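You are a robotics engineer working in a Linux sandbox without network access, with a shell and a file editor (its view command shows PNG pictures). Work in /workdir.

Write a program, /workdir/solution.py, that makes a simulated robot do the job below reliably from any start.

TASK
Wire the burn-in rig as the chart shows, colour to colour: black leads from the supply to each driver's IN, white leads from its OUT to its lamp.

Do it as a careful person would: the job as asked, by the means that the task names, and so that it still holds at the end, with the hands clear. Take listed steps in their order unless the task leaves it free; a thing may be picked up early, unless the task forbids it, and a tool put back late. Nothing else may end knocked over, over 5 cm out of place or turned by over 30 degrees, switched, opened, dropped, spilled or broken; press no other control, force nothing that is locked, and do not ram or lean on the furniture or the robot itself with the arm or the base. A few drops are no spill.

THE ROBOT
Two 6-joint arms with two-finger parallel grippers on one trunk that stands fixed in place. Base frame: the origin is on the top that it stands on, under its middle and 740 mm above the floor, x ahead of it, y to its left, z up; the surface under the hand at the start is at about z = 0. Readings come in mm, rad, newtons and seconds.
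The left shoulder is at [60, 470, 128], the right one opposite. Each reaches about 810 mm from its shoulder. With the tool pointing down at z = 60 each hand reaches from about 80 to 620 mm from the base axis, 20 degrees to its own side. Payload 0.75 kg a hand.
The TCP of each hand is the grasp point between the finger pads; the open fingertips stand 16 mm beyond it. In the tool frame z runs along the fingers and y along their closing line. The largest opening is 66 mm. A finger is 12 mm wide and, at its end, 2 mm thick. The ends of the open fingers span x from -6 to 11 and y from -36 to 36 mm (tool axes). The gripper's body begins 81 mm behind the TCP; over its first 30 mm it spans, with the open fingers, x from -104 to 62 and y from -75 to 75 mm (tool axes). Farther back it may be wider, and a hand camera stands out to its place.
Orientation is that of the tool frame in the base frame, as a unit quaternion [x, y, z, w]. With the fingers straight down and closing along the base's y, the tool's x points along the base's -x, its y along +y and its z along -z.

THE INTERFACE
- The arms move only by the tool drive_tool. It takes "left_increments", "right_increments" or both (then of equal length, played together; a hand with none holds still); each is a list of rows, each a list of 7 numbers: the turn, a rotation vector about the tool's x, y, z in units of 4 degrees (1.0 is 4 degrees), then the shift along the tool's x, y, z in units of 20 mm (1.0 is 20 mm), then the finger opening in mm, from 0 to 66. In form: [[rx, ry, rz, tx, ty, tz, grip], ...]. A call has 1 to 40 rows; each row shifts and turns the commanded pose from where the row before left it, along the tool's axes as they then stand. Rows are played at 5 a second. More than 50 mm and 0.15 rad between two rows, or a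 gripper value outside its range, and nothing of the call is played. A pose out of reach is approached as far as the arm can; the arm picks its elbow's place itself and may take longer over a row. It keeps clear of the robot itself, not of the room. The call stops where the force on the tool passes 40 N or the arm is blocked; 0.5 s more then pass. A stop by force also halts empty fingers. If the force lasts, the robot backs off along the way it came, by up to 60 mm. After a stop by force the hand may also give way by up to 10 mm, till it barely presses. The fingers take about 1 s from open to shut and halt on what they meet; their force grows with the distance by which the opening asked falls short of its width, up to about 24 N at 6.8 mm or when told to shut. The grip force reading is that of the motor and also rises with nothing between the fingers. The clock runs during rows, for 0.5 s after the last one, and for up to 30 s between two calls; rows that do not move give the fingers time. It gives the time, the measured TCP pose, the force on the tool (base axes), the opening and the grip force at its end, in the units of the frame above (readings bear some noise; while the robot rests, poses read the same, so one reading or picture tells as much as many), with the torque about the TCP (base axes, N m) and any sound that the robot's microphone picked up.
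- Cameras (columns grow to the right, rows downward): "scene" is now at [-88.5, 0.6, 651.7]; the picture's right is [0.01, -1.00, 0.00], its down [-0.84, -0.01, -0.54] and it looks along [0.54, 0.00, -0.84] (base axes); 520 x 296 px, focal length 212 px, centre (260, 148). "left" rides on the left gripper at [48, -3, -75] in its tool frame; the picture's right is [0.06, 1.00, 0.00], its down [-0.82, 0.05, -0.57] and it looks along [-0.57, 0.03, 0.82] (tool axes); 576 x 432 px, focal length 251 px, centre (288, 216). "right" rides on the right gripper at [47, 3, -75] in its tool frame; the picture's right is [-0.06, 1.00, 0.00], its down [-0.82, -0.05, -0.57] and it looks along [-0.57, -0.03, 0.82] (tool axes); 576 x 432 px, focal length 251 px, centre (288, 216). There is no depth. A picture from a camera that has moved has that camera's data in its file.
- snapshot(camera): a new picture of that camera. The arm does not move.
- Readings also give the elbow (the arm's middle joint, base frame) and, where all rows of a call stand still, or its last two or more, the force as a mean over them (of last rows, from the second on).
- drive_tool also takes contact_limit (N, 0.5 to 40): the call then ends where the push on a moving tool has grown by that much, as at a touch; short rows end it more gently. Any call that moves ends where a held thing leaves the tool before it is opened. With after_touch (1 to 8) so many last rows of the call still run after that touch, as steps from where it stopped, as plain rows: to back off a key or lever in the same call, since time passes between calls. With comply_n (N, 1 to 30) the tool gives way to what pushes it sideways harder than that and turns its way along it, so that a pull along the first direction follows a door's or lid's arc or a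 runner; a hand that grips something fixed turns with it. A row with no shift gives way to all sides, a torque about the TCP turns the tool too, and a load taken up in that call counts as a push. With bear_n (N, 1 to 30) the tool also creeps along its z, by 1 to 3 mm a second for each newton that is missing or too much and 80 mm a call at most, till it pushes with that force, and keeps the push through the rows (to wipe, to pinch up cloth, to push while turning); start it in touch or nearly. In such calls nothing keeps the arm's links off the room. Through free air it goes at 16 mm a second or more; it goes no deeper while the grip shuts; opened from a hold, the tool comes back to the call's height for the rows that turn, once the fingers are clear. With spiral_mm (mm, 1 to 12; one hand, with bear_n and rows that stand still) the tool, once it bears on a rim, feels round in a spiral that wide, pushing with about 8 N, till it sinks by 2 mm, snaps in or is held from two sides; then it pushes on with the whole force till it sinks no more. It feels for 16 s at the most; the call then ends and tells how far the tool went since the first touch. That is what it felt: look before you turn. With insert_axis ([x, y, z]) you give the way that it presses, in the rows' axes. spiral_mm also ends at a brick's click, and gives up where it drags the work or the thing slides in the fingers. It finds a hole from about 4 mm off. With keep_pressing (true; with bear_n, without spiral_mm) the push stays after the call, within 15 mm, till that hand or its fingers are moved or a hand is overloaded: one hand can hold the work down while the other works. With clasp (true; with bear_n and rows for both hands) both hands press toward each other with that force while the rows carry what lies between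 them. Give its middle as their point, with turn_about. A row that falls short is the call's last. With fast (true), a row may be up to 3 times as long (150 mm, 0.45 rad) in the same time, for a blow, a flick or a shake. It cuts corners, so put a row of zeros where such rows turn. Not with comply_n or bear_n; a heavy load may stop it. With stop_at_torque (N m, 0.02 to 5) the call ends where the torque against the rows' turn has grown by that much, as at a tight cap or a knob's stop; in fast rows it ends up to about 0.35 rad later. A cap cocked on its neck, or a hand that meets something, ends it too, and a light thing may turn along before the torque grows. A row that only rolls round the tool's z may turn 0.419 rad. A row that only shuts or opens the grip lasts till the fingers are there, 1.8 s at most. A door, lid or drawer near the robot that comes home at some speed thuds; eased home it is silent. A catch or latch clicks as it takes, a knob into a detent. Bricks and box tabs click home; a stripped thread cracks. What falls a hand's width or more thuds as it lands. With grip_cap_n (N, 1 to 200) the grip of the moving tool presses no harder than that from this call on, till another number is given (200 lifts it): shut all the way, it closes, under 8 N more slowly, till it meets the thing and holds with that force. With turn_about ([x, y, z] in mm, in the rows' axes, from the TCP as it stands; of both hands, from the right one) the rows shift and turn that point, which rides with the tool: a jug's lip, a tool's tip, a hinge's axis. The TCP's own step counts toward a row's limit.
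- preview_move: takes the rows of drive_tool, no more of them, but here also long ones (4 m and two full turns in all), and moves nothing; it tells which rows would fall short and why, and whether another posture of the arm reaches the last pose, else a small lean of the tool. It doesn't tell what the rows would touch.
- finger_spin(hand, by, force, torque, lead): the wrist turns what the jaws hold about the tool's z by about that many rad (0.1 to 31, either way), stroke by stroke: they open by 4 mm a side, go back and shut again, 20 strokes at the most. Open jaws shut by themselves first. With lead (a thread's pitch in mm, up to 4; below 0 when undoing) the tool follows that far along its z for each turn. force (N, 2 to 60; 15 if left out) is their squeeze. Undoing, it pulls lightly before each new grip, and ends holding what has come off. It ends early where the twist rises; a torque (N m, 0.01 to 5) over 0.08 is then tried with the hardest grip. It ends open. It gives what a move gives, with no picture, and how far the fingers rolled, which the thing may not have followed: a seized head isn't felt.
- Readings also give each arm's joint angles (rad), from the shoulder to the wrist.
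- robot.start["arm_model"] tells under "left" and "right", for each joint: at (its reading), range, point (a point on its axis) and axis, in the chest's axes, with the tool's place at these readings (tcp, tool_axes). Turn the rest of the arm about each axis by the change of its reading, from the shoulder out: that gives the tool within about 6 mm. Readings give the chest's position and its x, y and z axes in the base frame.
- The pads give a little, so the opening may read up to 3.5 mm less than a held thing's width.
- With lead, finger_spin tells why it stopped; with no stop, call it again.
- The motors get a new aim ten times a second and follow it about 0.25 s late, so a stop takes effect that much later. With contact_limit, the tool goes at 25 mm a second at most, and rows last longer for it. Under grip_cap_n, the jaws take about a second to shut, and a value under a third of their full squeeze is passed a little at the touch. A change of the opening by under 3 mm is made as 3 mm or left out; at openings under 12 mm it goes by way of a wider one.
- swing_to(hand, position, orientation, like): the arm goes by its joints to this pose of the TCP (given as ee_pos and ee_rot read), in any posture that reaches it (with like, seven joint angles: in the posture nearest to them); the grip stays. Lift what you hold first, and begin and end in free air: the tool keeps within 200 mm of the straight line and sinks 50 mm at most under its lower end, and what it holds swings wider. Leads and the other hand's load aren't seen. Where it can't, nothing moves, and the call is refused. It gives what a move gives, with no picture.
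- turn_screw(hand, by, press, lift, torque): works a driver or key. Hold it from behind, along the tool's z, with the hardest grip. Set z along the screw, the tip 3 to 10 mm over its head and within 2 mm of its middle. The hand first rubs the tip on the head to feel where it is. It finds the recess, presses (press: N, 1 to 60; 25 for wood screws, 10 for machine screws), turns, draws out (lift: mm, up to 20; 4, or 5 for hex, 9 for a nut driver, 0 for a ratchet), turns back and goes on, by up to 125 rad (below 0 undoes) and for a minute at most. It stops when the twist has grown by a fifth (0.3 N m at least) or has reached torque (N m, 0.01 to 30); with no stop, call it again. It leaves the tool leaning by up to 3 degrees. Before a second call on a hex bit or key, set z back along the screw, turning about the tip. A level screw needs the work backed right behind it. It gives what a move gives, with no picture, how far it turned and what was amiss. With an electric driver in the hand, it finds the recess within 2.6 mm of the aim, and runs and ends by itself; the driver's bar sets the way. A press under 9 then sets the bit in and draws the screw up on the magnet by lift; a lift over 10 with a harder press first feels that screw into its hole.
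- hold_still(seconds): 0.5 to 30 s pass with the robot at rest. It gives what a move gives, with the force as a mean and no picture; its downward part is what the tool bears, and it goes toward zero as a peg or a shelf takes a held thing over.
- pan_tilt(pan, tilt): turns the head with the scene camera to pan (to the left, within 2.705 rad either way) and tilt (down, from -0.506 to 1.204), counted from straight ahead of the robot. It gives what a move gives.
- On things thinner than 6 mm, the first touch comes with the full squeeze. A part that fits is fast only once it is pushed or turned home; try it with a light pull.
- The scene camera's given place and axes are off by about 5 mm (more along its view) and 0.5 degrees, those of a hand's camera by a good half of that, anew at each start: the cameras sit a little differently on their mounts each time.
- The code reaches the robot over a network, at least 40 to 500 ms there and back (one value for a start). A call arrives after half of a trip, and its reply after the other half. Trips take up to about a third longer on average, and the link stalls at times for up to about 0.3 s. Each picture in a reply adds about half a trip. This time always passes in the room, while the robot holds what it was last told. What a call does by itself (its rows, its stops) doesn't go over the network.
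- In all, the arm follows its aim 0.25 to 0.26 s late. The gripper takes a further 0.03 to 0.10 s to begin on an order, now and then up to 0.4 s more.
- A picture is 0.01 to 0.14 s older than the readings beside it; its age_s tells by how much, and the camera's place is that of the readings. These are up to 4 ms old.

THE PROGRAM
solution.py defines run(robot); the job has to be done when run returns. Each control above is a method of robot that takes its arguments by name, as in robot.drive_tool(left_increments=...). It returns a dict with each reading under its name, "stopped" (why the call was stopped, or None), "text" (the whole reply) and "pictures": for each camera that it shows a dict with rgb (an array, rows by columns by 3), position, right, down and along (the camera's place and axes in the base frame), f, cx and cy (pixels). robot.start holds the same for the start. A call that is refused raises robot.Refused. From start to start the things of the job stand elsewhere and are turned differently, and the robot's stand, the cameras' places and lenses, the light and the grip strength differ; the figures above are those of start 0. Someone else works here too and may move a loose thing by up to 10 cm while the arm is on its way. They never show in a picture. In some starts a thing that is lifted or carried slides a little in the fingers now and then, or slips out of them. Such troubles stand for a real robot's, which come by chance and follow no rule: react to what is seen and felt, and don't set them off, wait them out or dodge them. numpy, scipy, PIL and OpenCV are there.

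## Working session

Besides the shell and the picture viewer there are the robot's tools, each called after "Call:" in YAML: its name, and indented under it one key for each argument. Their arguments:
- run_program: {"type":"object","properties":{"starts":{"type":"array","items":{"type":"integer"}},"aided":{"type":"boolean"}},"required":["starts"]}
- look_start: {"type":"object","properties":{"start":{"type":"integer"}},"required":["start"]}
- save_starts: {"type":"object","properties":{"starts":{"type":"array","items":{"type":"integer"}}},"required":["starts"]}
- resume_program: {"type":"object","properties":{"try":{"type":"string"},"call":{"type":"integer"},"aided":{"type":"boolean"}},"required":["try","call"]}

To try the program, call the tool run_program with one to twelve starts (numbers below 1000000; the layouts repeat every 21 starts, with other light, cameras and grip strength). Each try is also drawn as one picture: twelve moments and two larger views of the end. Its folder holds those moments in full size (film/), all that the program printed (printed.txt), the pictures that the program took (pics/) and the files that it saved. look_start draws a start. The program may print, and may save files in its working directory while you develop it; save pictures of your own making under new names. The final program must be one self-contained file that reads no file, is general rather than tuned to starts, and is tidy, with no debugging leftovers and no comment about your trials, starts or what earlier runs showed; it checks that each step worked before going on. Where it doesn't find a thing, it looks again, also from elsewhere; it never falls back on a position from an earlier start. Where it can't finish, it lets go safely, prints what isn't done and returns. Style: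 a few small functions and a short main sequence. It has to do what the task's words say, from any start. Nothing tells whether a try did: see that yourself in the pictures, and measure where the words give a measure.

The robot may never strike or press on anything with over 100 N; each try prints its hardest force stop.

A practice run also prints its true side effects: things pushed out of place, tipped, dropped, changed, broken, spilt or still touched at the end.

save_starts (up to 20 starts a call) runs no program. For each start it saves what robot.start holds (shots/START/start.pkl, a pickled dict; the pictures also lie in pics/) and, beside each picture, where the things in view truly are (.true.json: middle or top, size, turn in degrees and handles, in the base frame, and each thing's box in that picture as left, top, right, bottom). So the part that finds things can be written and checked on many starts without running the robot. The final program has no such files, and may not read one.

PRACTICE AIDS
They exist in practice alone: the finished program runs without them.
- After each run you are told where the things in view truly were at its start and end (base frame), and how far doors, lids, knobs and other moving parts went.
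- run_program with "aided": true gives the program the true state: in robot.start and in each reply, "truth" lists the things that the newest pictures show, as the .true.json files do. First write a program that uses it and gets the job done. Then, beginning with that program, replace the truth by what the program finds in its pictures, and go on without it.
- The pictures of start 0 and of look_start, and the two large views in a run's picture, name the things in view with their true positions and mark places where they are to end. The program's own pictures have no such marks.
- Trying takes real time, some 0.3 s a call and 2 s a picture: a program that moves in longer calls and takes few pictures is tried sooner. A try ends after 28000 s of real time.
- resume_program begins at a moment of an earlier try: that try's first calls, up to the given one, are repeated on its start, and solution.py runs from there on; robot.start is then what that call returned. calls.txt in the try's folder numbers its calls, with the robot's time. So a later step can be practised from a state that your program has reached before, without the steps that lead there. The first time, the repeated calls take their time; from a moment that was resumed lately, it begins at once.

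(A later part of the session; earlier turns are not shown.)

```bash
cd /workdir && for x in "94 3" "94 7" "81 10" "72 12"; do set -- $x; sed -n "/== cycle $2 /,/== cycle $(($2+1)) /p" runs/038_start$1/fine.txt | cut -c1-130 | grep  "press\|in hand\|felt\|seat\|== "; done; for s in runs/038_*; do echo -n "$s "; grep -c "press [lr]" $s/fine.txt; done
```

```text
== cycle 3 filled 2 t 231.0 call 185 real 197
   in hand [-2.6 -0.  12.2] -> [-2.9 -0.8 13.4] pitch 1 gap 13.0 hole [0.  0.2 0. ]
   felt 3.1
     435.3 press r [-22.3 -62.2  54.5   0.2   1.4   0.1] 13.0 [-17.8, -14.3, -1.4]  
     436.8 press r [-22.3 -62.1  54.7  -0.2   1.3  -0. ] 13.0 [-23.7, -15.2, 0.0]  
     438.1 press r [-22.1 -62.1  54.6  -0.1   1.3  -0. ] 13.0 [-16.5, -1.2, 7.2]  
     439.6 press r [-21.1 -62.   54.1  -0.    1.6   0.1] 13.0 [-10.9, 8.5, 11.2]  
     441.0 press r [-20.9 -61.5  53.8  -0.    1.6  -0. ] 13.0 [7.9, 12.1, 6.7]  stopped in row 3 (right hand): the force on the to
== cycle 4 filled 2 t 345.7 call 261 real 276
== cycle 7 filled 3 t 697.2 call 446 real 453
   in hand [-3.3 -0.  14.4] -> [-3.6 -0.8 15.3] pitch -0 gap 13.0 hole [ 0. -0.  0.]
   felt 3.2
     896.1 press r [ -22.2 -116.4   54.5   -0.     0.1    0.4] 13.0 [-15.7, -9.9, -1.8]  
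     897.5 press r [ -21.7 -116.5   54.5    0.3   -0.2    0.2] 13.0 [-18.9, -7.9, -1.2]  
     899.0 press r [ -21.2 -116.3   54.6   -0.4   -0.1    0.2] 13.0 [-21.6, -9.2, -0.3]  
     900.4 press r [ -20.7 -116.5   54.6    0.1    0.1    0.2] 13.0 [-20.5, -3.5, 3.1]  
     901.8 press r [ -20.8 -116.6   54.5    0.1    0.1    0.2] 13.0 [-27.9, -10.5, -1.3]  
     903.2 press r [ -20.7 -116.5   54.6    0.1   -0.1   -0.1] 13.0 [-30.5, -9.2, -1.4]  
     904.6 press r [ -20.4 -116.5   54.7    0.1   -0.1   -0.1] 13.0 [-32.2, -11.4, 0.7]  
     905.8 press r [ -20.  -116.1   54.6    0.1    0.1   -0.1] 13.0 [7.3, 9.1, 2.3]  
   press False 6.1 [7.3, 9.1, 2.3]
     907.6 seat r [ -35.  -116.2   50.5   -0.1    0.1    0.1] 13.0 [9.5, 10.8, -1.2]  
   in hand [-3.6 -0.8 15.3] -> [-3.5 -0.8 17.4] pitch 6 gap 13.0 hole [ 0.  -0.1  0.3]
   felt 3.1
     937.3 press r [ -23.8 -116.7   53.     0.     5.8    0.1] 13.0 [-15.1, -8.7, -1.6]  
     938.7 press r [ -22.  -116.8   53.2    0.4    5.9   -0.2] 13.0 [-12.6, -0.9, 0.8]  
     940.1 press r [ -21.4 -116.6   53.2    0.2    5.8   -0.1] 13.0 [-20.0, -7.0, -1.7]  
     941.5 press r [ -17.3 -116.5   52.9    0.     6.4    0.3] 13.0 [-20.1, -4.3, -1.6] snap 
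     942.7 press r [ -17.2 -116.1   52.7    0.     6.4    0.4] 13.0 [-1.7, -2.1, -3.4]  
   press True 10.7 [-1.7, -2.1, -3.4]
== cycle 8 filled 4 t 838.9 call 548 real 573
== cycle 10 filled 5 t 1096.2 call 658 real 646
   in hand [-2.8  0.  10.1] -> [-3.4 -0.3 10.4] pitch -0 gap 10.9 hole [0.  0.3 0.3]
   felt 3.3
     1300.1 press r [ -22.2 -206.3   48.6   -0.1   -0.2    0.2] 10.9 [-12.8, -6.8, -1.2]  
     1301.5 press r [ -20.6 -206.4   48.7    0.    -0.     0.2] 10.9 [-20.3, -8.2, -0.8]  
     1303.0 press r [ -20.2 -206.4   48.7    0.    -0.     0.1] 10.9 [-20.8, -6.1, -1.5]  
     1304.5 press r [ -20.1 -206.2   48.4   -0.1   -0.     0.1] 10.9 [-19.7, -4.0, 2.0]  
     1306.0 press r [ -19.6 -206.2   48.3    0.1   -0.     0.1] 10.9 [-22.1, -1.5, 3.5]  
     1307.5 press r [ -19.1 -206.5   48.4    0.    -0.     0.1] 10.9 [-28.8, -6.7, 0.0]  
     1309.0 press r [ -19.  -206.5   48.4    0.    -0.     0.1] 10.9 [-34.5, -9.6, -0.5]  
     1310.3 press r [ -18.9 -206.5   48.3    0.    -0.     0.1] 10.9 [-3.6, -2.4, -4.0]  
   press False 6.9 [-3.6, -2.4, -4.0]
     1312.2 seat r [ -32.8 -206.6   48.1   -0.     0.3    0.3] 10.9 [9.4, 7.5, -1.3]  
   in hand [-3.4 -0.3 10.4] -> [-3.8 -0.2 12.2] pitch 4 gap 10.9 hole [0.  0.2 0.3]
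   felt 4.1
     1341.5 press r [ -22.5 -206.5   51.     0.2    4.6    0.4] 10.9 [-13.7, -6.4, 0.4]  
     1343.0 press r [ -22.2 -206.2   51.1   -0.3    4.3    0.2] 10.9 [-17.1, -4.5, 2.7]  
     1344.5 press r [ -22.1 -206.1   51.1   -0.4    4.3    0.1] 10.9 [-24.7, -9.2, 1.1]  
     1346.0 press r [ -21.  -206.3   50.6   -0.3    4.5    0.2] 10.9 [-16.1, 1.8, 9.8]  
     1347.5 press r [ -20.9 -206.3   50.5   -0.1    4.5    0.2] 10.9 [-29.2, -7.6, 1.8]  
     1349.0 press r [ -20.9 -206.3   50.6   -0.1    4.5    0.1] 10.9 [-32.3, -7.7, 0.4]  
     1350.5 press r [ -20.7 -206.3   50.6    0.1    4.5    0.1] 10.9 [-29.8, -3.7, 2.7]  
     1351.8 press r [ -20.6 -206.4   50.4    0.     4.5   -0. ] 10.9 [3.2, 3.3, -1.0]  
   press False 6.7 [3.2, 3.3, -1.0]
     1353.7 seat r [ -32.5 -206.8   49.5   -0.1    4.9    0.2] 10.9 [8.9, 8.7, -1.1]  
  TROUBLE in seat : the plug does not go into the blue driver's socket for the black lead
== cycle 11 filled 5 t 1209.9 call 759 real 741
== cycle 12 filled 7 t 1177.3 call 770 real 712
   in hand [-3.1 -0.  11. ] -> [-3.8  0.6 10.4] pitch 1 gap 12.9 hole [ 0.  -0.2  0.7]
   felt 3.6
     1382.3 press r [-22.7 -63.7  49.8  -0.1   0.2  -0.3] 12.9 [-19.8, -17.9, -0.9]  
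     1383.7 press r [-21.5 -63.8  50.   -0.2   0.3  -0.2] 12.9 [-10.3, 2.8, -4.6]  
     1385.0 press r [-21.2 -64.   49.8   0.2   0.4  -0.2] 12.9 [-16.3, -3.0, -0.5]  
     1386.4 press r [-20.9 -63.6  49.7  -0.4   0.4  -0.2] 12.9 [-29.5, -17.0, 0.5]  
     1387.7 press r [-20.7 -63.6  49.9  -0.4   0.4  -0.2] 12.9 [-28.8, -10.5, -3.9]  
     1389.1 press r [-20.1 -63.8  49.5  -0.2   0.5  -0.1] 12.9 [-15.3, 8.5, 6.6]  
     1390.4 press r [-20.  -64.   49.4  -0.    0.5  -0.1] 12.9 [-34.6, -14.1, 0.9]  
     1391.8 press r [-20.2 -63.3  49.5   0.1   0.5  -0.1] 12.9 [-2.9, -4.2, -4.3]  
   press False 6.2 [-2.9, -4.2, -4.3]
     1393.6 seat r [-33.5 -63.9  44.2  -0.1   0.7  -0.3] 12.9 [10.7, 14.4, 0.0]  
   in hand [-3.8  0.6 10.4] -> [-3.7  0.5 11. ] pitch 6 gap 12.9 hole [ 0.  -0.2  0.3]
   felt 3.2
     1413.1 press r [-23.8 -63.9  47.8  -0.2   5.7   0.1] 12.9 [-17.3, -13.8, -2.3]  
     1414.5 press r [-21.3 -63.8  48.1  -0.3   5.8  -0. ] 12.9 [-22.8, -16.9, -3.3]  
     1415.8 press r [-17.2 -63.8  47.5  -0.2   6.   -0.2] 12.9 [-25.6, -17.7, -2.0] snap 
     1417.0 press r [-17.3 -63.5  47.8  -0.2   5.8  -0.1] 12.9 [-1.3, 0.1, -3.4]  
   press True 10.0 [-1.3, 0.1, -3.4]
== cycle 13 filled 8 t 1291.1 call 865 real 792
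runs/038_start70 85
runs/038_start72 93
runs/038_start73 90
runs/038_start75 91
runs/038_start76 93
runs/038_start77 87
runs/038_start79 109
runs/038_start81 106
runs/038_start82 88
runs/038_start84 89
runs/038_start94 111
runs/038_start95 92
```

```bash
cd /workdir; wc -l parts/*.py; cat parts/a_base.py parts/b_arm.py
```

```text
  136 parts/a_base.py
  187 parts/b_arm.py
  169 parts/c_rig.py
  227 parts/d_bench.py
   54 parts/e_fit.py
  252 parts/f_plan.py
  224 parts/g_act.py
 1249 total
"""Wires the burn-in rig: finds the sockets and the leads with the cameras, then seats one plug after another.

Lengths are in mm. Places are given in the rig's frame: x runs into the sockets, y along them, z up from the bench.
A stance is the place of a hand with its yaw, pitch and roll in degrees; at zero the fingers point straight down.
"""
from collections import namedtuple
from contextlib import suppress
from itertools import combinations, product

import cv2
import numpy as np
from scipy.optimize import least_squares
from scipy.spatial.transform import Rotation

Kind = namedtuple("Kind", "name shade cable tip looks_nearer")
BLACK = Kind("black", -1, 270, 22.5, 0.0)
WHITE = Kind("white", 1, 330, 22.0, 0.6)
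OUTLINE = (12.4, 6.7, 5.6)
RELIEF = 22.0
CARRY_HEIGHT = 70

SOCKET_Y = (403, 319, 249, 207, 159, 117, 63, 21, -21, -63, -117, -159, -207, -249, -319, -403)
SOCKETS = np.array([[0, y, 36.0] for y in SOCKET_Y])
BACKS = SOCKETS[:, :2] - [35, 0]
TAKES = [BLACK if abs(y) in (21, 63, 117, 207) else WHITE for y in SOCKET_Y]
HUES = {"red": 0, "yellow": 48, "green": 140, "blue": 220}
DOWN = np.diag([-1.0, 1.0, -1.0])


class Trouble(Exception):
    """A step did not work out."""


# Geometry

def spin(vector):
    return cv2.Rodrigues(np.asarray(vector, float))[0]


def turn_of(matrix):
    return Rotation.from_matrix(matrix).as_rotvec()


def frame(position, rotation=np.eye(3)):
    out = np.eye(4)
    out[:3, :3], out[:3, 3] = rotation, position
    return out


def carry(pose, points):
    return np.asarray(points, float) @ pose[:3, :3].T + pose[:3, 3]


def axes_of(yaw, pitch=0.0, roll=0.0):
    return Rotation.from_euler("ZYX", [yaw, -pitch, roll], degrees=True).as_matrix()


def pose_of(stance):
    return frame(stance[:3], axes_of(*stance[3:]) @ DOWN)


def stance_of(pose, about=0.0):
    yaw, pitch, roll = Rotation.from_matrix(pose[:3, :3] @ DOWN).as_euler("ZYX", degrees=True)
    return np.r_[pose[:3, 3], wrap(yaw, about), -pitch, roll]


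def lifted(stance, height=CARRY_HEIGHT):
    return np.r_[stance[:2], height, stance[3:]]


def excess(value):
    return np.clip(value, 0, None)


def norm(vectors):
    return np.linalg.norm(vectors, axis=-1)


def unit(vectors):
    return vectors / norm(vectors)[..., None]


def towards(degrees):
    return np.stack([np.cos(np.radians(degrees)), np.sin(np.radians(degrees))], -1)


def bearing(vectors):
    return np.degrees(np.arctan2(vectors[..., 1], vectors[..., 0]))


def wrap(degrees, about=0.0):
    return (degrees - about + 180) % 360 - 180 + about


def grid(*ranges):
    return np.stack(np.meshgrid(*ranges, indexing="ij"), -1).reshape(-1, len(ranges)).astype(float)


def lay(places, points):
    """Points of a thing's own plane, for each of its places (x, y, heading)."""
    places, points = np.asarray(places, float)[..., None, :], np.asarray(points, float)
    return places[..., :2] + points[:, :1] * towards(places[..., 2]) + points[:, 1:2] * towards(places[..., 2] + 90)


def sample(image, pixels):
    pixels = np.asarray(pixels, np.float32)
    count = pixels.size // 2
    padded = np.resize(pixels, (count // 1024 + 1, 1024, 2))
    values = cv2.remap(image, padded, None, cv2.INTER_LINEAR)
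    return values.reshape(-1, *image.shape[2:])[:count].reshape(pixels.shape[:-1] + image.shape[2:])


class View:
    def __init__(self, picture):
        self.rgb, self.f = picture["rgb"], picture["f"]
        self.centre = np.array([picture["cx"], picture["cy"]]) - 0.5
        self.pose = frame(picture["position"], np.column_stack([picture["right"], picture["down"], picture["along"]]))
        self.joints = self.gap = self.tool = None

    def pixels(self, points):
        local = (np.asarray(points, float) - self.pose[:3, 3]) @ self.pose[:3, :3]
        return local[..., :2] / np.maximum(local[..., 2:], 1e-3) * self.f + self.centre

    def rays(self, pixels):
        flat = (np.asarray(pixels, float) - self.centre) / self.f
        return unit(np.concatenate([flat, np.ones_like(flat[..., :1])], -1)) @ self.pose[:3, :3].T

    def weights(self):
        """How much each pixel tells of the bench: most straight below, nothing where the fingers are."""
        rows, columns = self.rgb.shape[:2]
        rays = self.rays(np.dstack(np.meshgrid(np.arange(1.5, columns, 4), np.arange(1.5, rows, 4))))
        lens, local = carry(np.linalg.inv(self.tool), self.pose[:3, 3]), rays @ self.tool[:3, :3]
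        at_tips = lens + local * (16 - lens[2]) / local[..., 2:]
        free = (at_tips[..., 0] > 14) | (np.abs(at_tips[..., 1]) < self.gap / 2 - 4)
        steep = excess(-rays[..., 2] - 0.55) ** 4 * (free & (local[..., 2] > 0))
        return cv2.resize(steep.astype(np.float32), (columns, rows), interpolation=cv2.INTER_NEAREST)


# The arms

class Arm:
    """An arm with its camera. Its readings are corrected by the fitted offsets of the joints, and its commands
    run ahead of the joints by the lag that weight, friction and push cause."""
    USED = [0, 1, 3, 4, 5, 6]
    SAG = np.radians([0, -1.1, -0.15, 0, -0.1, 0])
    FRICTION = np.radians([0.21, 1.05, 0.4, 0.26, 0.3, 0.3])
    STIFFNESS = np.array([130e3, 80e3, 300e3, 50e3, 120e3, 8e3])

    def __init__(self, robot, side):
        self.robot, self.side, self.sign = robot, side, 1 if side == "left" else -1
        model, chest = robot.start["arm_model"][side], np.array(robot.start["chest position"])
        axes, points, self.zero, self.limits = (np.array(model[key])[self.USED] for key in ("axis", "point", "at", "range"))
        self.axes, self.points = unit(axes), points + chest
        self.tool = frame(model["tcp"] + chest, Rotation.from_matrix(np.transpose(model["tool_axes"])).as_matrix())
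        self.base, self.offsets, self.mount_error = np.eye(4), np.zeros(6), np.zeros(6)
        self.grip, self.heard = 66, ""
        self.take(robot.start)
        self.mount = np.linalg.inv(self.pose) @ View(robot.start["pictures"][side]).pose
        self.anchor()

    def take(self, reply):
        self.reply, self.gap = reply, reply[self.side + "_finger_gap"]
        read = frame(reply[self.side + "_ee_pos"], Rotation.from_quat(reply[self.side + "_ee_rot"]).as_matrix())
        self.joints = self.inverse(self.base @ read, np.array(reply[self.side + "_joint angles"])[self.USED])

    def forward(self, joints):
        """The tool's pose and its Jacobian."""
        pose, screws = self.base, []
        for axis, point, angle in zip(self.axes, self.points, joints - self.zero):
            screws.append((pose[:3, :3] @ axis, carry(pose, point)))
            turn = spin(axis * angle)
            pose = pose @ frame(point - turn @ point, turn)
        pose = pose @ self.tool
        axes, points = np.array(screws).transpose(1, 0, 2)
        return pose, np.hstack([np.cross(axes, pose[:3, 3] - points), axes]).T

    def inverse(self, pose, joints):
        for _ in range(30):
            now, jacobian = self.forward(joints)
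            error = np.r_[pose[:3, 3] - now[:3, 3], turn_of(pose[:3, :3] @ now[:3, :3].T)]
            step = np.linalg.lstsq(jacobian, error, rcond=None)[0]
            joints = joints + step * min(1.0, 0.4 / (np.abs(step).max() + 1e-12))
            if np.abs(step).max() < 1e-4:
                return joints
        raise Trouble("a pose is out of reach")

    @property
    def pose(self):
        return self.forward(self.joints + self.offsets)[0]

    @property
    def stance(self):
        return stance_of(self.pose, self.sign * np.degrees(self.joints[5] - self.joints[0]))

    @property
    def foot(self):
        return carry(self.base, self.points[0])[:2]

    def swivel(self, places):
        """The first joint's angle in degrees for a hand at these places."""
        return -self.sign * bearing(places[..., :2] - self.foot)

    def station(self, ahead, aside, height, yaw=0, pitch=0):
        """A stance given from the robot's base, toward this arm's side."""
        return np.r_[carry(self.base, [ahead, self.sign * aside, height]), self.sign * yaw, pitch, 0]

    def above(self, spot):
        """Stances within reach from which to look at a spot (x, y, yaw) closely."""
        out = spot[:2] - self.foot
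        places = (self.foot + unit(out) * np.clip(norm(out), least, 555) for least in (190, 215, 240))
        return filter(self.gets_through, (np.r_[place, 100, spot[2], 0, 0] for place in places))

    def path(self, start, goal, step):
        """Stances on the straight way, bent round the arm's own foot."""
        change = goal - start
        stances = np.linspace(start, goal, int(max(norm(change[:3]) / step, norm(change[3:]) * 5 / max(step, 35))) + 2)
        out = stances[:, :2] - self.foot
        nearest = min(200, *norm(out[[0, -1]]))
        stances[:, :2] = self.foot + unit(out) * np.maximum(norm(out), nearest)[:, None]
        return stances[1:]

    def reaches(self, stance):
        swivel = self.swivel(stance)
        seed = np.radians([swivel, 20, 90, 0, 75, swivel + self.sign * stance[3]])
        try:
            joints = self.inverse(pose_of(stance), seed)
        except Trouble:
            return False
        spare = np.minimum(joints - self.limits[:, 0], self.limits[:, 1] - joints)
        return joints[2] > 0.5 and spare.min() > 0.12 and norm(stance[:2] - self.foot) > 150

    def locate(self, view):
        view.tool = self.forward(view.joints + self.offsets)[0]
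        view.pose = view.tool @ self.mount @ frame(self.mount_error[:3], spin(self.mount_error[3:]))
        return view

    def look(self):
        view = View(self.robot.snapshot(camera=self.side)["pictures"][self.side])
        view.joints = self.inverse(self.base @ view.pose @ np.linalg.inv(self.mount), self.joints)
        view.gap = self.gap
        return self.locate(view)

    def order(self, control, **arguments):
        try:
            self.take(getattr(self.robot, control)(**arguments))
        except self.robot.Refused as refusal:
            raise Trouble(f"the {self.side} arm refused: {refusal}") from refusal
        self.heard += str(self.reply.get("heard"))

    def anchor(self):
        """Makes the commanded pose a known one again."""
        aim, place = self.forward(self.joints)[0], self.reply[self.side + "_ee_pos"]
        self.order("swing_to", hand=self.side, position=place, orientation=self.reply[self.side + "_ee_rot"])
        self.aim, self.bias = aim, self.SAG.copy()

    def aims(self, stances, push=(0, 0, 0)):
        """The poses to command so that the hand passes through these stances, pushing with that force."""
        joints, lead, aims = self.joints + self.offsets, np.zeros(6), []
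        for stance in stances:
            before, joints = joints, self.inverse(pose_of(stance), joints)
            lead = np.clip(lead + (joints - before) / np.radians(0.1), -1, 1)
            give = push @ self.forward(joints)[1][:3] / self.STIFFNESS
            aims.append(self.forward(joints - self.offsets + self.bias + lead * self.FRICTION + give)[0])
        return aims

    def rows(self, aims, scale=1):
        rows = []
        for before, aim in zip([self.aim, *aims], aims):
            step = np.linalg.inv(before) @ aim
            turn = turn_of(step[:3, :3])
            count = int(max(norm(step[:3, 3]) / 45, norm(turn) / 0.14) / scale) + 1
            rows += [[*np.degrees(turn) / count / 4, *spin(-turn * k / count) @ step[:3, 3] / count / 20, self.grip]
                     for k in range(count)]
        return np.reshape(rows, (-1, 7)).tolist()

    def drive(self, aims, rest=1):
        rows = self.rows(aims) + [[0, 0, 0, 0, 0, 0, self.grip]] * rest
        self.aim = [self.aim, *aims][-1]
        for first in range(0, len(rows), 40):
            self.order("drive_tool", **{self.side + "_increments": rows[first:first + 40]})
            if self.reply["stopped"] or "short" in self.reply["text"]:
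                self.aim, self.bias = self.forward(self.joints)[0], np.zeros(6)
                raise Trouble(f"the {self.side} arm did not get there: {self.reply['stopped'] or 'it fell short'}")

    def way(self, goals, step):
        return np.vstack([self.path(*leg, step) for leg in zip([self.stance, *goals], goals)])

    def gets_through(self, *goals):
        """Whether the robot itself finds this way within reach and clear of its own body."""
        try:
            rows = self.rows(self.aims(self.way(goals, 160)), scale=6)
            return "short" not in self.robot.preview_move(**{self.side + "_increments": rows})["text"]
        except (Trouble, self.robot.Refused):
            return False

    def move(self, *goals, step=35, push=(0, 0, 0), rest=1):
        self.drive(self.aims(self.way(goals, step), push), rest)
        if norm(self.stance - goals[-1]) > 30:
            raise Trouble(f"the {self.side} arm is held up")

    def settle(self, goal, tolerance=1.0, step=10):
        self.move(goal, step=step)
        for _ in range(8):
            if norm((self.stance - goal)[:3]) < tolerance:
                break
            self.move(goal)
            behind = self.inverse(pose_of(goal), self.joints) - self.offsets - self.joints
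            self.bias += 0.5 * np.clip(behind, -0.02, 0.02)

    def ease(self):
        self.move(self.stance)

    def fingers(self, opening, rest=5):
        self.grip = opening
        self.drive([], rest)

    @property
    def home(self):
        return self.station(250, 420, 300)

    def park(self):
        self.grip = 66
        self.move(self.home)
```

```bash
cd /workdir; cat parts/g_act.py; cat dev/build.py dev/mk.py
```

```text
# Doing it

def sweep(rig):
    views = []
    for arm in rig.arms:
        for aside in range(24, 520, 82):
            arm.move(arm.station(225, aside, 180, -90, -2.5 - aside / 45), step=44, rest=3)
            views.append(arm.look())
        arm.park()
    return Bench(views, rig)


def look_closely(rig, job):
    """The job's spot as it is now, and how much lies in the fingers' way there."""
    job.arm.move(next(job.arm.above(job.spot), lifted(job.route[0], 100)), rest=3)
    view, kind = job.arm.look(), job.end.kind
    near = Bench([view], rig)
    if job.grip is BY_PLUG:
        pose = fit_plug(view, [view.rgb], kind, frame([*job.spot[:2], 6], axes_of(job.end.plug[2])), in_hand=False)
        spot = np.r_[pose[:2, 3], job.spot[2] + wrap(bearing(pose[:2, 0]) - job.end.plug[2])]
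        if near.at(np.maximum(near.tinted, near.shows[kind]), lay(spot, grid(range(-10, 11, 2), range(-5, 6)))).mean() < 0.82:
            raise Trouble("a plug is no longer where it was")
    else:
        spot, shows = near.centred(kind, job.spot)
        if shows < 0.4:
            return spot, 1.0
    return spot, near.crowding(spot, job.grip, 5)


def take_hold(arm, grasp, grip):
    arm.grip = grip.opening
    arm.move(lifted(grasp, 90))
    arm.settle(lifted(grasp, grasp[2] + 17), tolerance=1.3, step=15)
    for opening in (8, 0) if grip is BY_CABLE else [0]:
        arm.move(grasp, step=3)
        arm.ease()
        arm.fingers(opening, rest=6)


def check_hold(arm, grip, slack=0.0):
    if not grip.width - 3.5 < arm.gap < grip.width + slack:
        raise Trouble(f"the {arm.side} hand holds {arm.gap:.1f} mm and not {grip.width}")


def let_go(arm, grip):
    arm.fingers(grip.opening)
    back = arm.stance - np.r_[15 * arm.pose[:3, 2] + [2, 0, 0], 0, 0, 0]
    arm.move(back, lifted(back, 105), step=20)


def roll_over(rig, job, spot, way):
    """Rolls a plug off its side, with the lead held so high that the far plug follows, and lets it tip onto its face."""
    arm, far, start = job.arm, job.end.far, job.arm.stance
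    heights = (260, 200, 70) if job.end.socket is None else [70]
    for height, lean, turn in product(heights, (62 * way, -62 * way), (0, 25, -25)):
        goal = grasp_at(spot + [0, 0, turn], BY_PLUG, lean, above=22)
        route = [lifted(start, 40), *arch(start, goal, [far, far], job.end.kind.cable + 2 * RELIEF, height), goal]
        if rig.allows(arm, route, BY_PLUG.opening):
            arm.move(*route, step=20)
            break
    let_go(arm, BY_PLUG)


def holes_at(rig, view, socket):
    """Where on the rig's face this view shows the socket's hole, if it does."""
    lens = view.pose[:3, 3]
    rays = [view.rays(pixel) for colour, pixel in find_holes(view.rgb) if colour == rig.colours[socket]]
    return [place for place in (lens - ray * lens[0] / ray[0] for ray in rays) if norm(place - SOCKETS[socket]) < 3]


class Insertion:
    """A plug before its socket; held is the plug's pose in the tool's frame."""

    def __init__(self, arm, socket, roll, held):
        self.arm, self.socket, self.roll, self.held = arm, socket, roll, held
        self.kind, self.hole = TAKES[socket], SOCKETS[socket]

    @property
    def depth(self):
        return carry(self.arm.pose @ self.held, [self.kind.tip, 0, 0])[0]

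    def at(self, depth, aside=0.0, up=0.0):
        """The stance that has the plug straight, with its tip so deep in the hole."""
        plug = frame(self.hole + [depth - self.kind.tip, aside, up], axes_of(0, 0, self.roll))
        return stance_of(plug @ np.linalg.inv(self.held))

    def line_up(self, rig):
        """Finds the hole, and the plug between the fingers: it is what two views before the rig have in common."""
        self.arm.move(self.at(-36), step=15, rest=2)
        farther = self.arm.look()
        self.arm.settle(self.at(-10), step=6)
        check_hold(self.arm, BY_PLUG)
        view = self.arm.look()
        self.hole = next(iter(holes_at(rig, view, self.socket)), self.hole)
        plug = fit_plug(view, [view.rgb, farther.rgb], self.kind, view.tool @ self.held, in_hand=True)
        self.held = frame([0, 0, self.kind.looks_nearer]) @ np.linalg.inv(view.tool) @ plug
        if not -13 < self.at(0)[4] < 32:
            raise Trouble("a plug sits askew in the fingers")

    def feel(self):
        """Touches the face and rubs in growing circles till the tip drops into the hole."""
        self.arm.move(self.at(-8), step=4)
        self.arm.settle(self.at(-3), tolerance=0.8, step=2)
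        self.arm.move(self.at(1), step=2, push=(2, 0, 0))
        for radius in (1, 2, 3):
            if self.depth < 3:
                circle = [self.at(1.5, *radius * towards(angle)) for angle in range(0, 361, 30)]
                self.arm.drive(self.arm.aims(circle + [self.at(1.5)], push=(4, 0, 0)))

    def press(self):
        """Pushes harder and harder till the plug snaps home, then eases off. Tells whether it did."""
        for force in (4, 8, 10, 12, 14, 16, 18):
            self.arm.move(self.at(self.depth + 2), push=(force, 0, 0), rest=2)
            if "snap" in self.arm.heard or force >= 12 and self.depth < 2.5:
                break
        self.arm.ease()
        return "snap" in self.arm.heard


def seat(rig, insertion):
    for _ in range(2):
        insertion.line_up(rig)
        insertion.feel()
        if insertion.press():
            return rig.filled.add(insertion.socket)
        insertion.arm.move(insertion.at(-8), step=4)
    raise Trouble(f"the plug does not go into {rig.name(insertion.socket)}")


def do(rig, job, spot, above, attempt):
    """Picks up at the spot, then seats the plug or lays the lead down. After a mishap it puts back what it holds."""
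    arm, grasp = job.arm, grasp_at(spot, job.grip, job.route[0][5], above)
    slack = 0 if job.socket is not None else 1.5 if job.grip is BY_PLUG else 3
    take_hold(arm, grasp, job.grip)
    check_hold(arm, job.grip, slack)
    if job.end.kind is WHITE and job.socket is not None and on_its_side(arm.gap):
        roll_over(rig, job, spot, (1, -1, -1, 1)[attempt % 4])
        raise Trouble("a flat plug lay on its side")
    held = carry(np.linalg.inv(arm.pose), [*spot[:2], 6 + abs(grasp[5]) / 10]) * [1, 0, 1]
    try:
        arm.move(lifted(grasp), *job.route[2:], step=20)
        check_hold(arm, job.grip, slack)
        if job.socket is not None:
            seat(rig, Insertion(arm, job.socket, job.route[-1][5], frame(held, DOWN)))
    except Trouble:
        if arm.gap > 1.5:
            back, passed = np.r_[min(arm.stance[0], -45), arm.stance[1:]], norm(job.route - arm.stance).argmin()
            arm.move(back, lifted(back, max(back[2], CARRY_HEIGHT)), *job.route[:passed][:0:-1], lifted(grasp),
                     grasp + [0, 0, 3, 0, 0, 0], step=20)
        raise
    rig.left_at[job.socket if job.end.socket is None else job.end.socket] = job.leaves
    rig.laid.append(job.leaves)
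    let_go(arm, job.grip)


def advance(rig, tried):
    """Seats one more plug, or else moves a lead so that it can be done. At a spot tried before it is less choosy."""
    earlier = tried[:]
    for job in jobs(rig, sweep(rig), earlier):
        if not tries_at(job.spot, tried[len(earlier):]):
            tried.append(job)
            spot, crowding = look_closely(rig, job)
            if job.grip is BY_PLUG or crowding < 0.07 + 0.04 * tries_at(job.spot, earlier):
                above = 2.5 * (job.grip is BY_PLUG and crowding > 0.04)
                return do(rig, job, spot, above, attempt=sum(other.socket is not None for other in earlier))
            job.arm.park()
    raise Trouble("no lead can be taken hold of")


def inspect(rig):
    """Looks at each filled socket, and counts it as empty again if its hole shows."""
    for arm in rig.arms:
        for socket in [socket for socket in sorted(rig.filled) if rig.arm_at(SOCKET_Y[socket]) is arm]:
            arm.move(np.array([-65, SOCKET_Y[socket], 95, 0, 0, 0]), rest=3)
            if holes_at(rig, arm.look(), socket):
                rig.filled.remove(socket)
        arm.park()


def stand_clear(arms):
    """Lets go and parks the arms, at a second or third try if need be."""
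    for arm in arms * 3:
        if norm(arm.stance - arm.home) > 30:
            with suppress(Trouble):
                if arm.stance[2] < 85:
                    arm.fingers(BY_PLUG.opening)
                    arm.move(lifted(arm.stance, 105), step=20)
                arm.park()
            with suppress(Trouble):
                arm.anchor()


def wire(rig):
    tried, most, setbacks = [], 0, 0
    while len(rig.filled) < 16 and setbacks < 30:
        for arm in rig.arms:
            arm.heard = ""
        try:
            advance(rig, tried)
        except Trouble as trouble:
            print(f"Looking again: {trouble}")
        stand_clear(rig.arms)
        if len(rig.filled) == 16 or setbacks % 12 == 11 or any("pop" in arm.heard for arm in rig.arms):
            with suppress(Trouble):
                inspect(rig)
            stand_clear(rig.arms)
        setbacks += 1
        if len(rig.filled) > most:
            tried, most, setbacks = [], len(rig.filled), 0


def run(robot):
    arms, rig = [Arm(robot, side) for side in ("left", "right")], None
    try:
        stand_clear(arms)
        rig = Rig(robot, arms)
        wire(rig)
    except Trouble as trouble:
        print(f"Stopping: {trouble}")
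        stand_clear(arms)
    missing = [rig.name(socket) for socket in range(16) if socket not in rig.filled] if rig else ["any socket"]
    print("Not done: no plug is in " + ", ".join(missing) if missing else "All eight leads are plugged in.")
import glob
def source(): return ''.join(open(f).read() for f in sorted(glob.glob('/workdir/parts/*.py')))
if __name__=='__main__': open('/workdir/solution.py','w').write(source())
import sys; sys.path.insert(0,'/workdir/dev')
import build
src=build.source()+''.join(open(f).read() for f in sys.argv[1:]); compile(src,'s','exec')
open('/workdir/solution.py','w').write("import sys; sys.path.insert(0,'/workdir/dev')\nimport wrap\nSRC=%r\nrun=wrap.make(SRC)\n"%src)
print(src.count('\n'),'lines')
```

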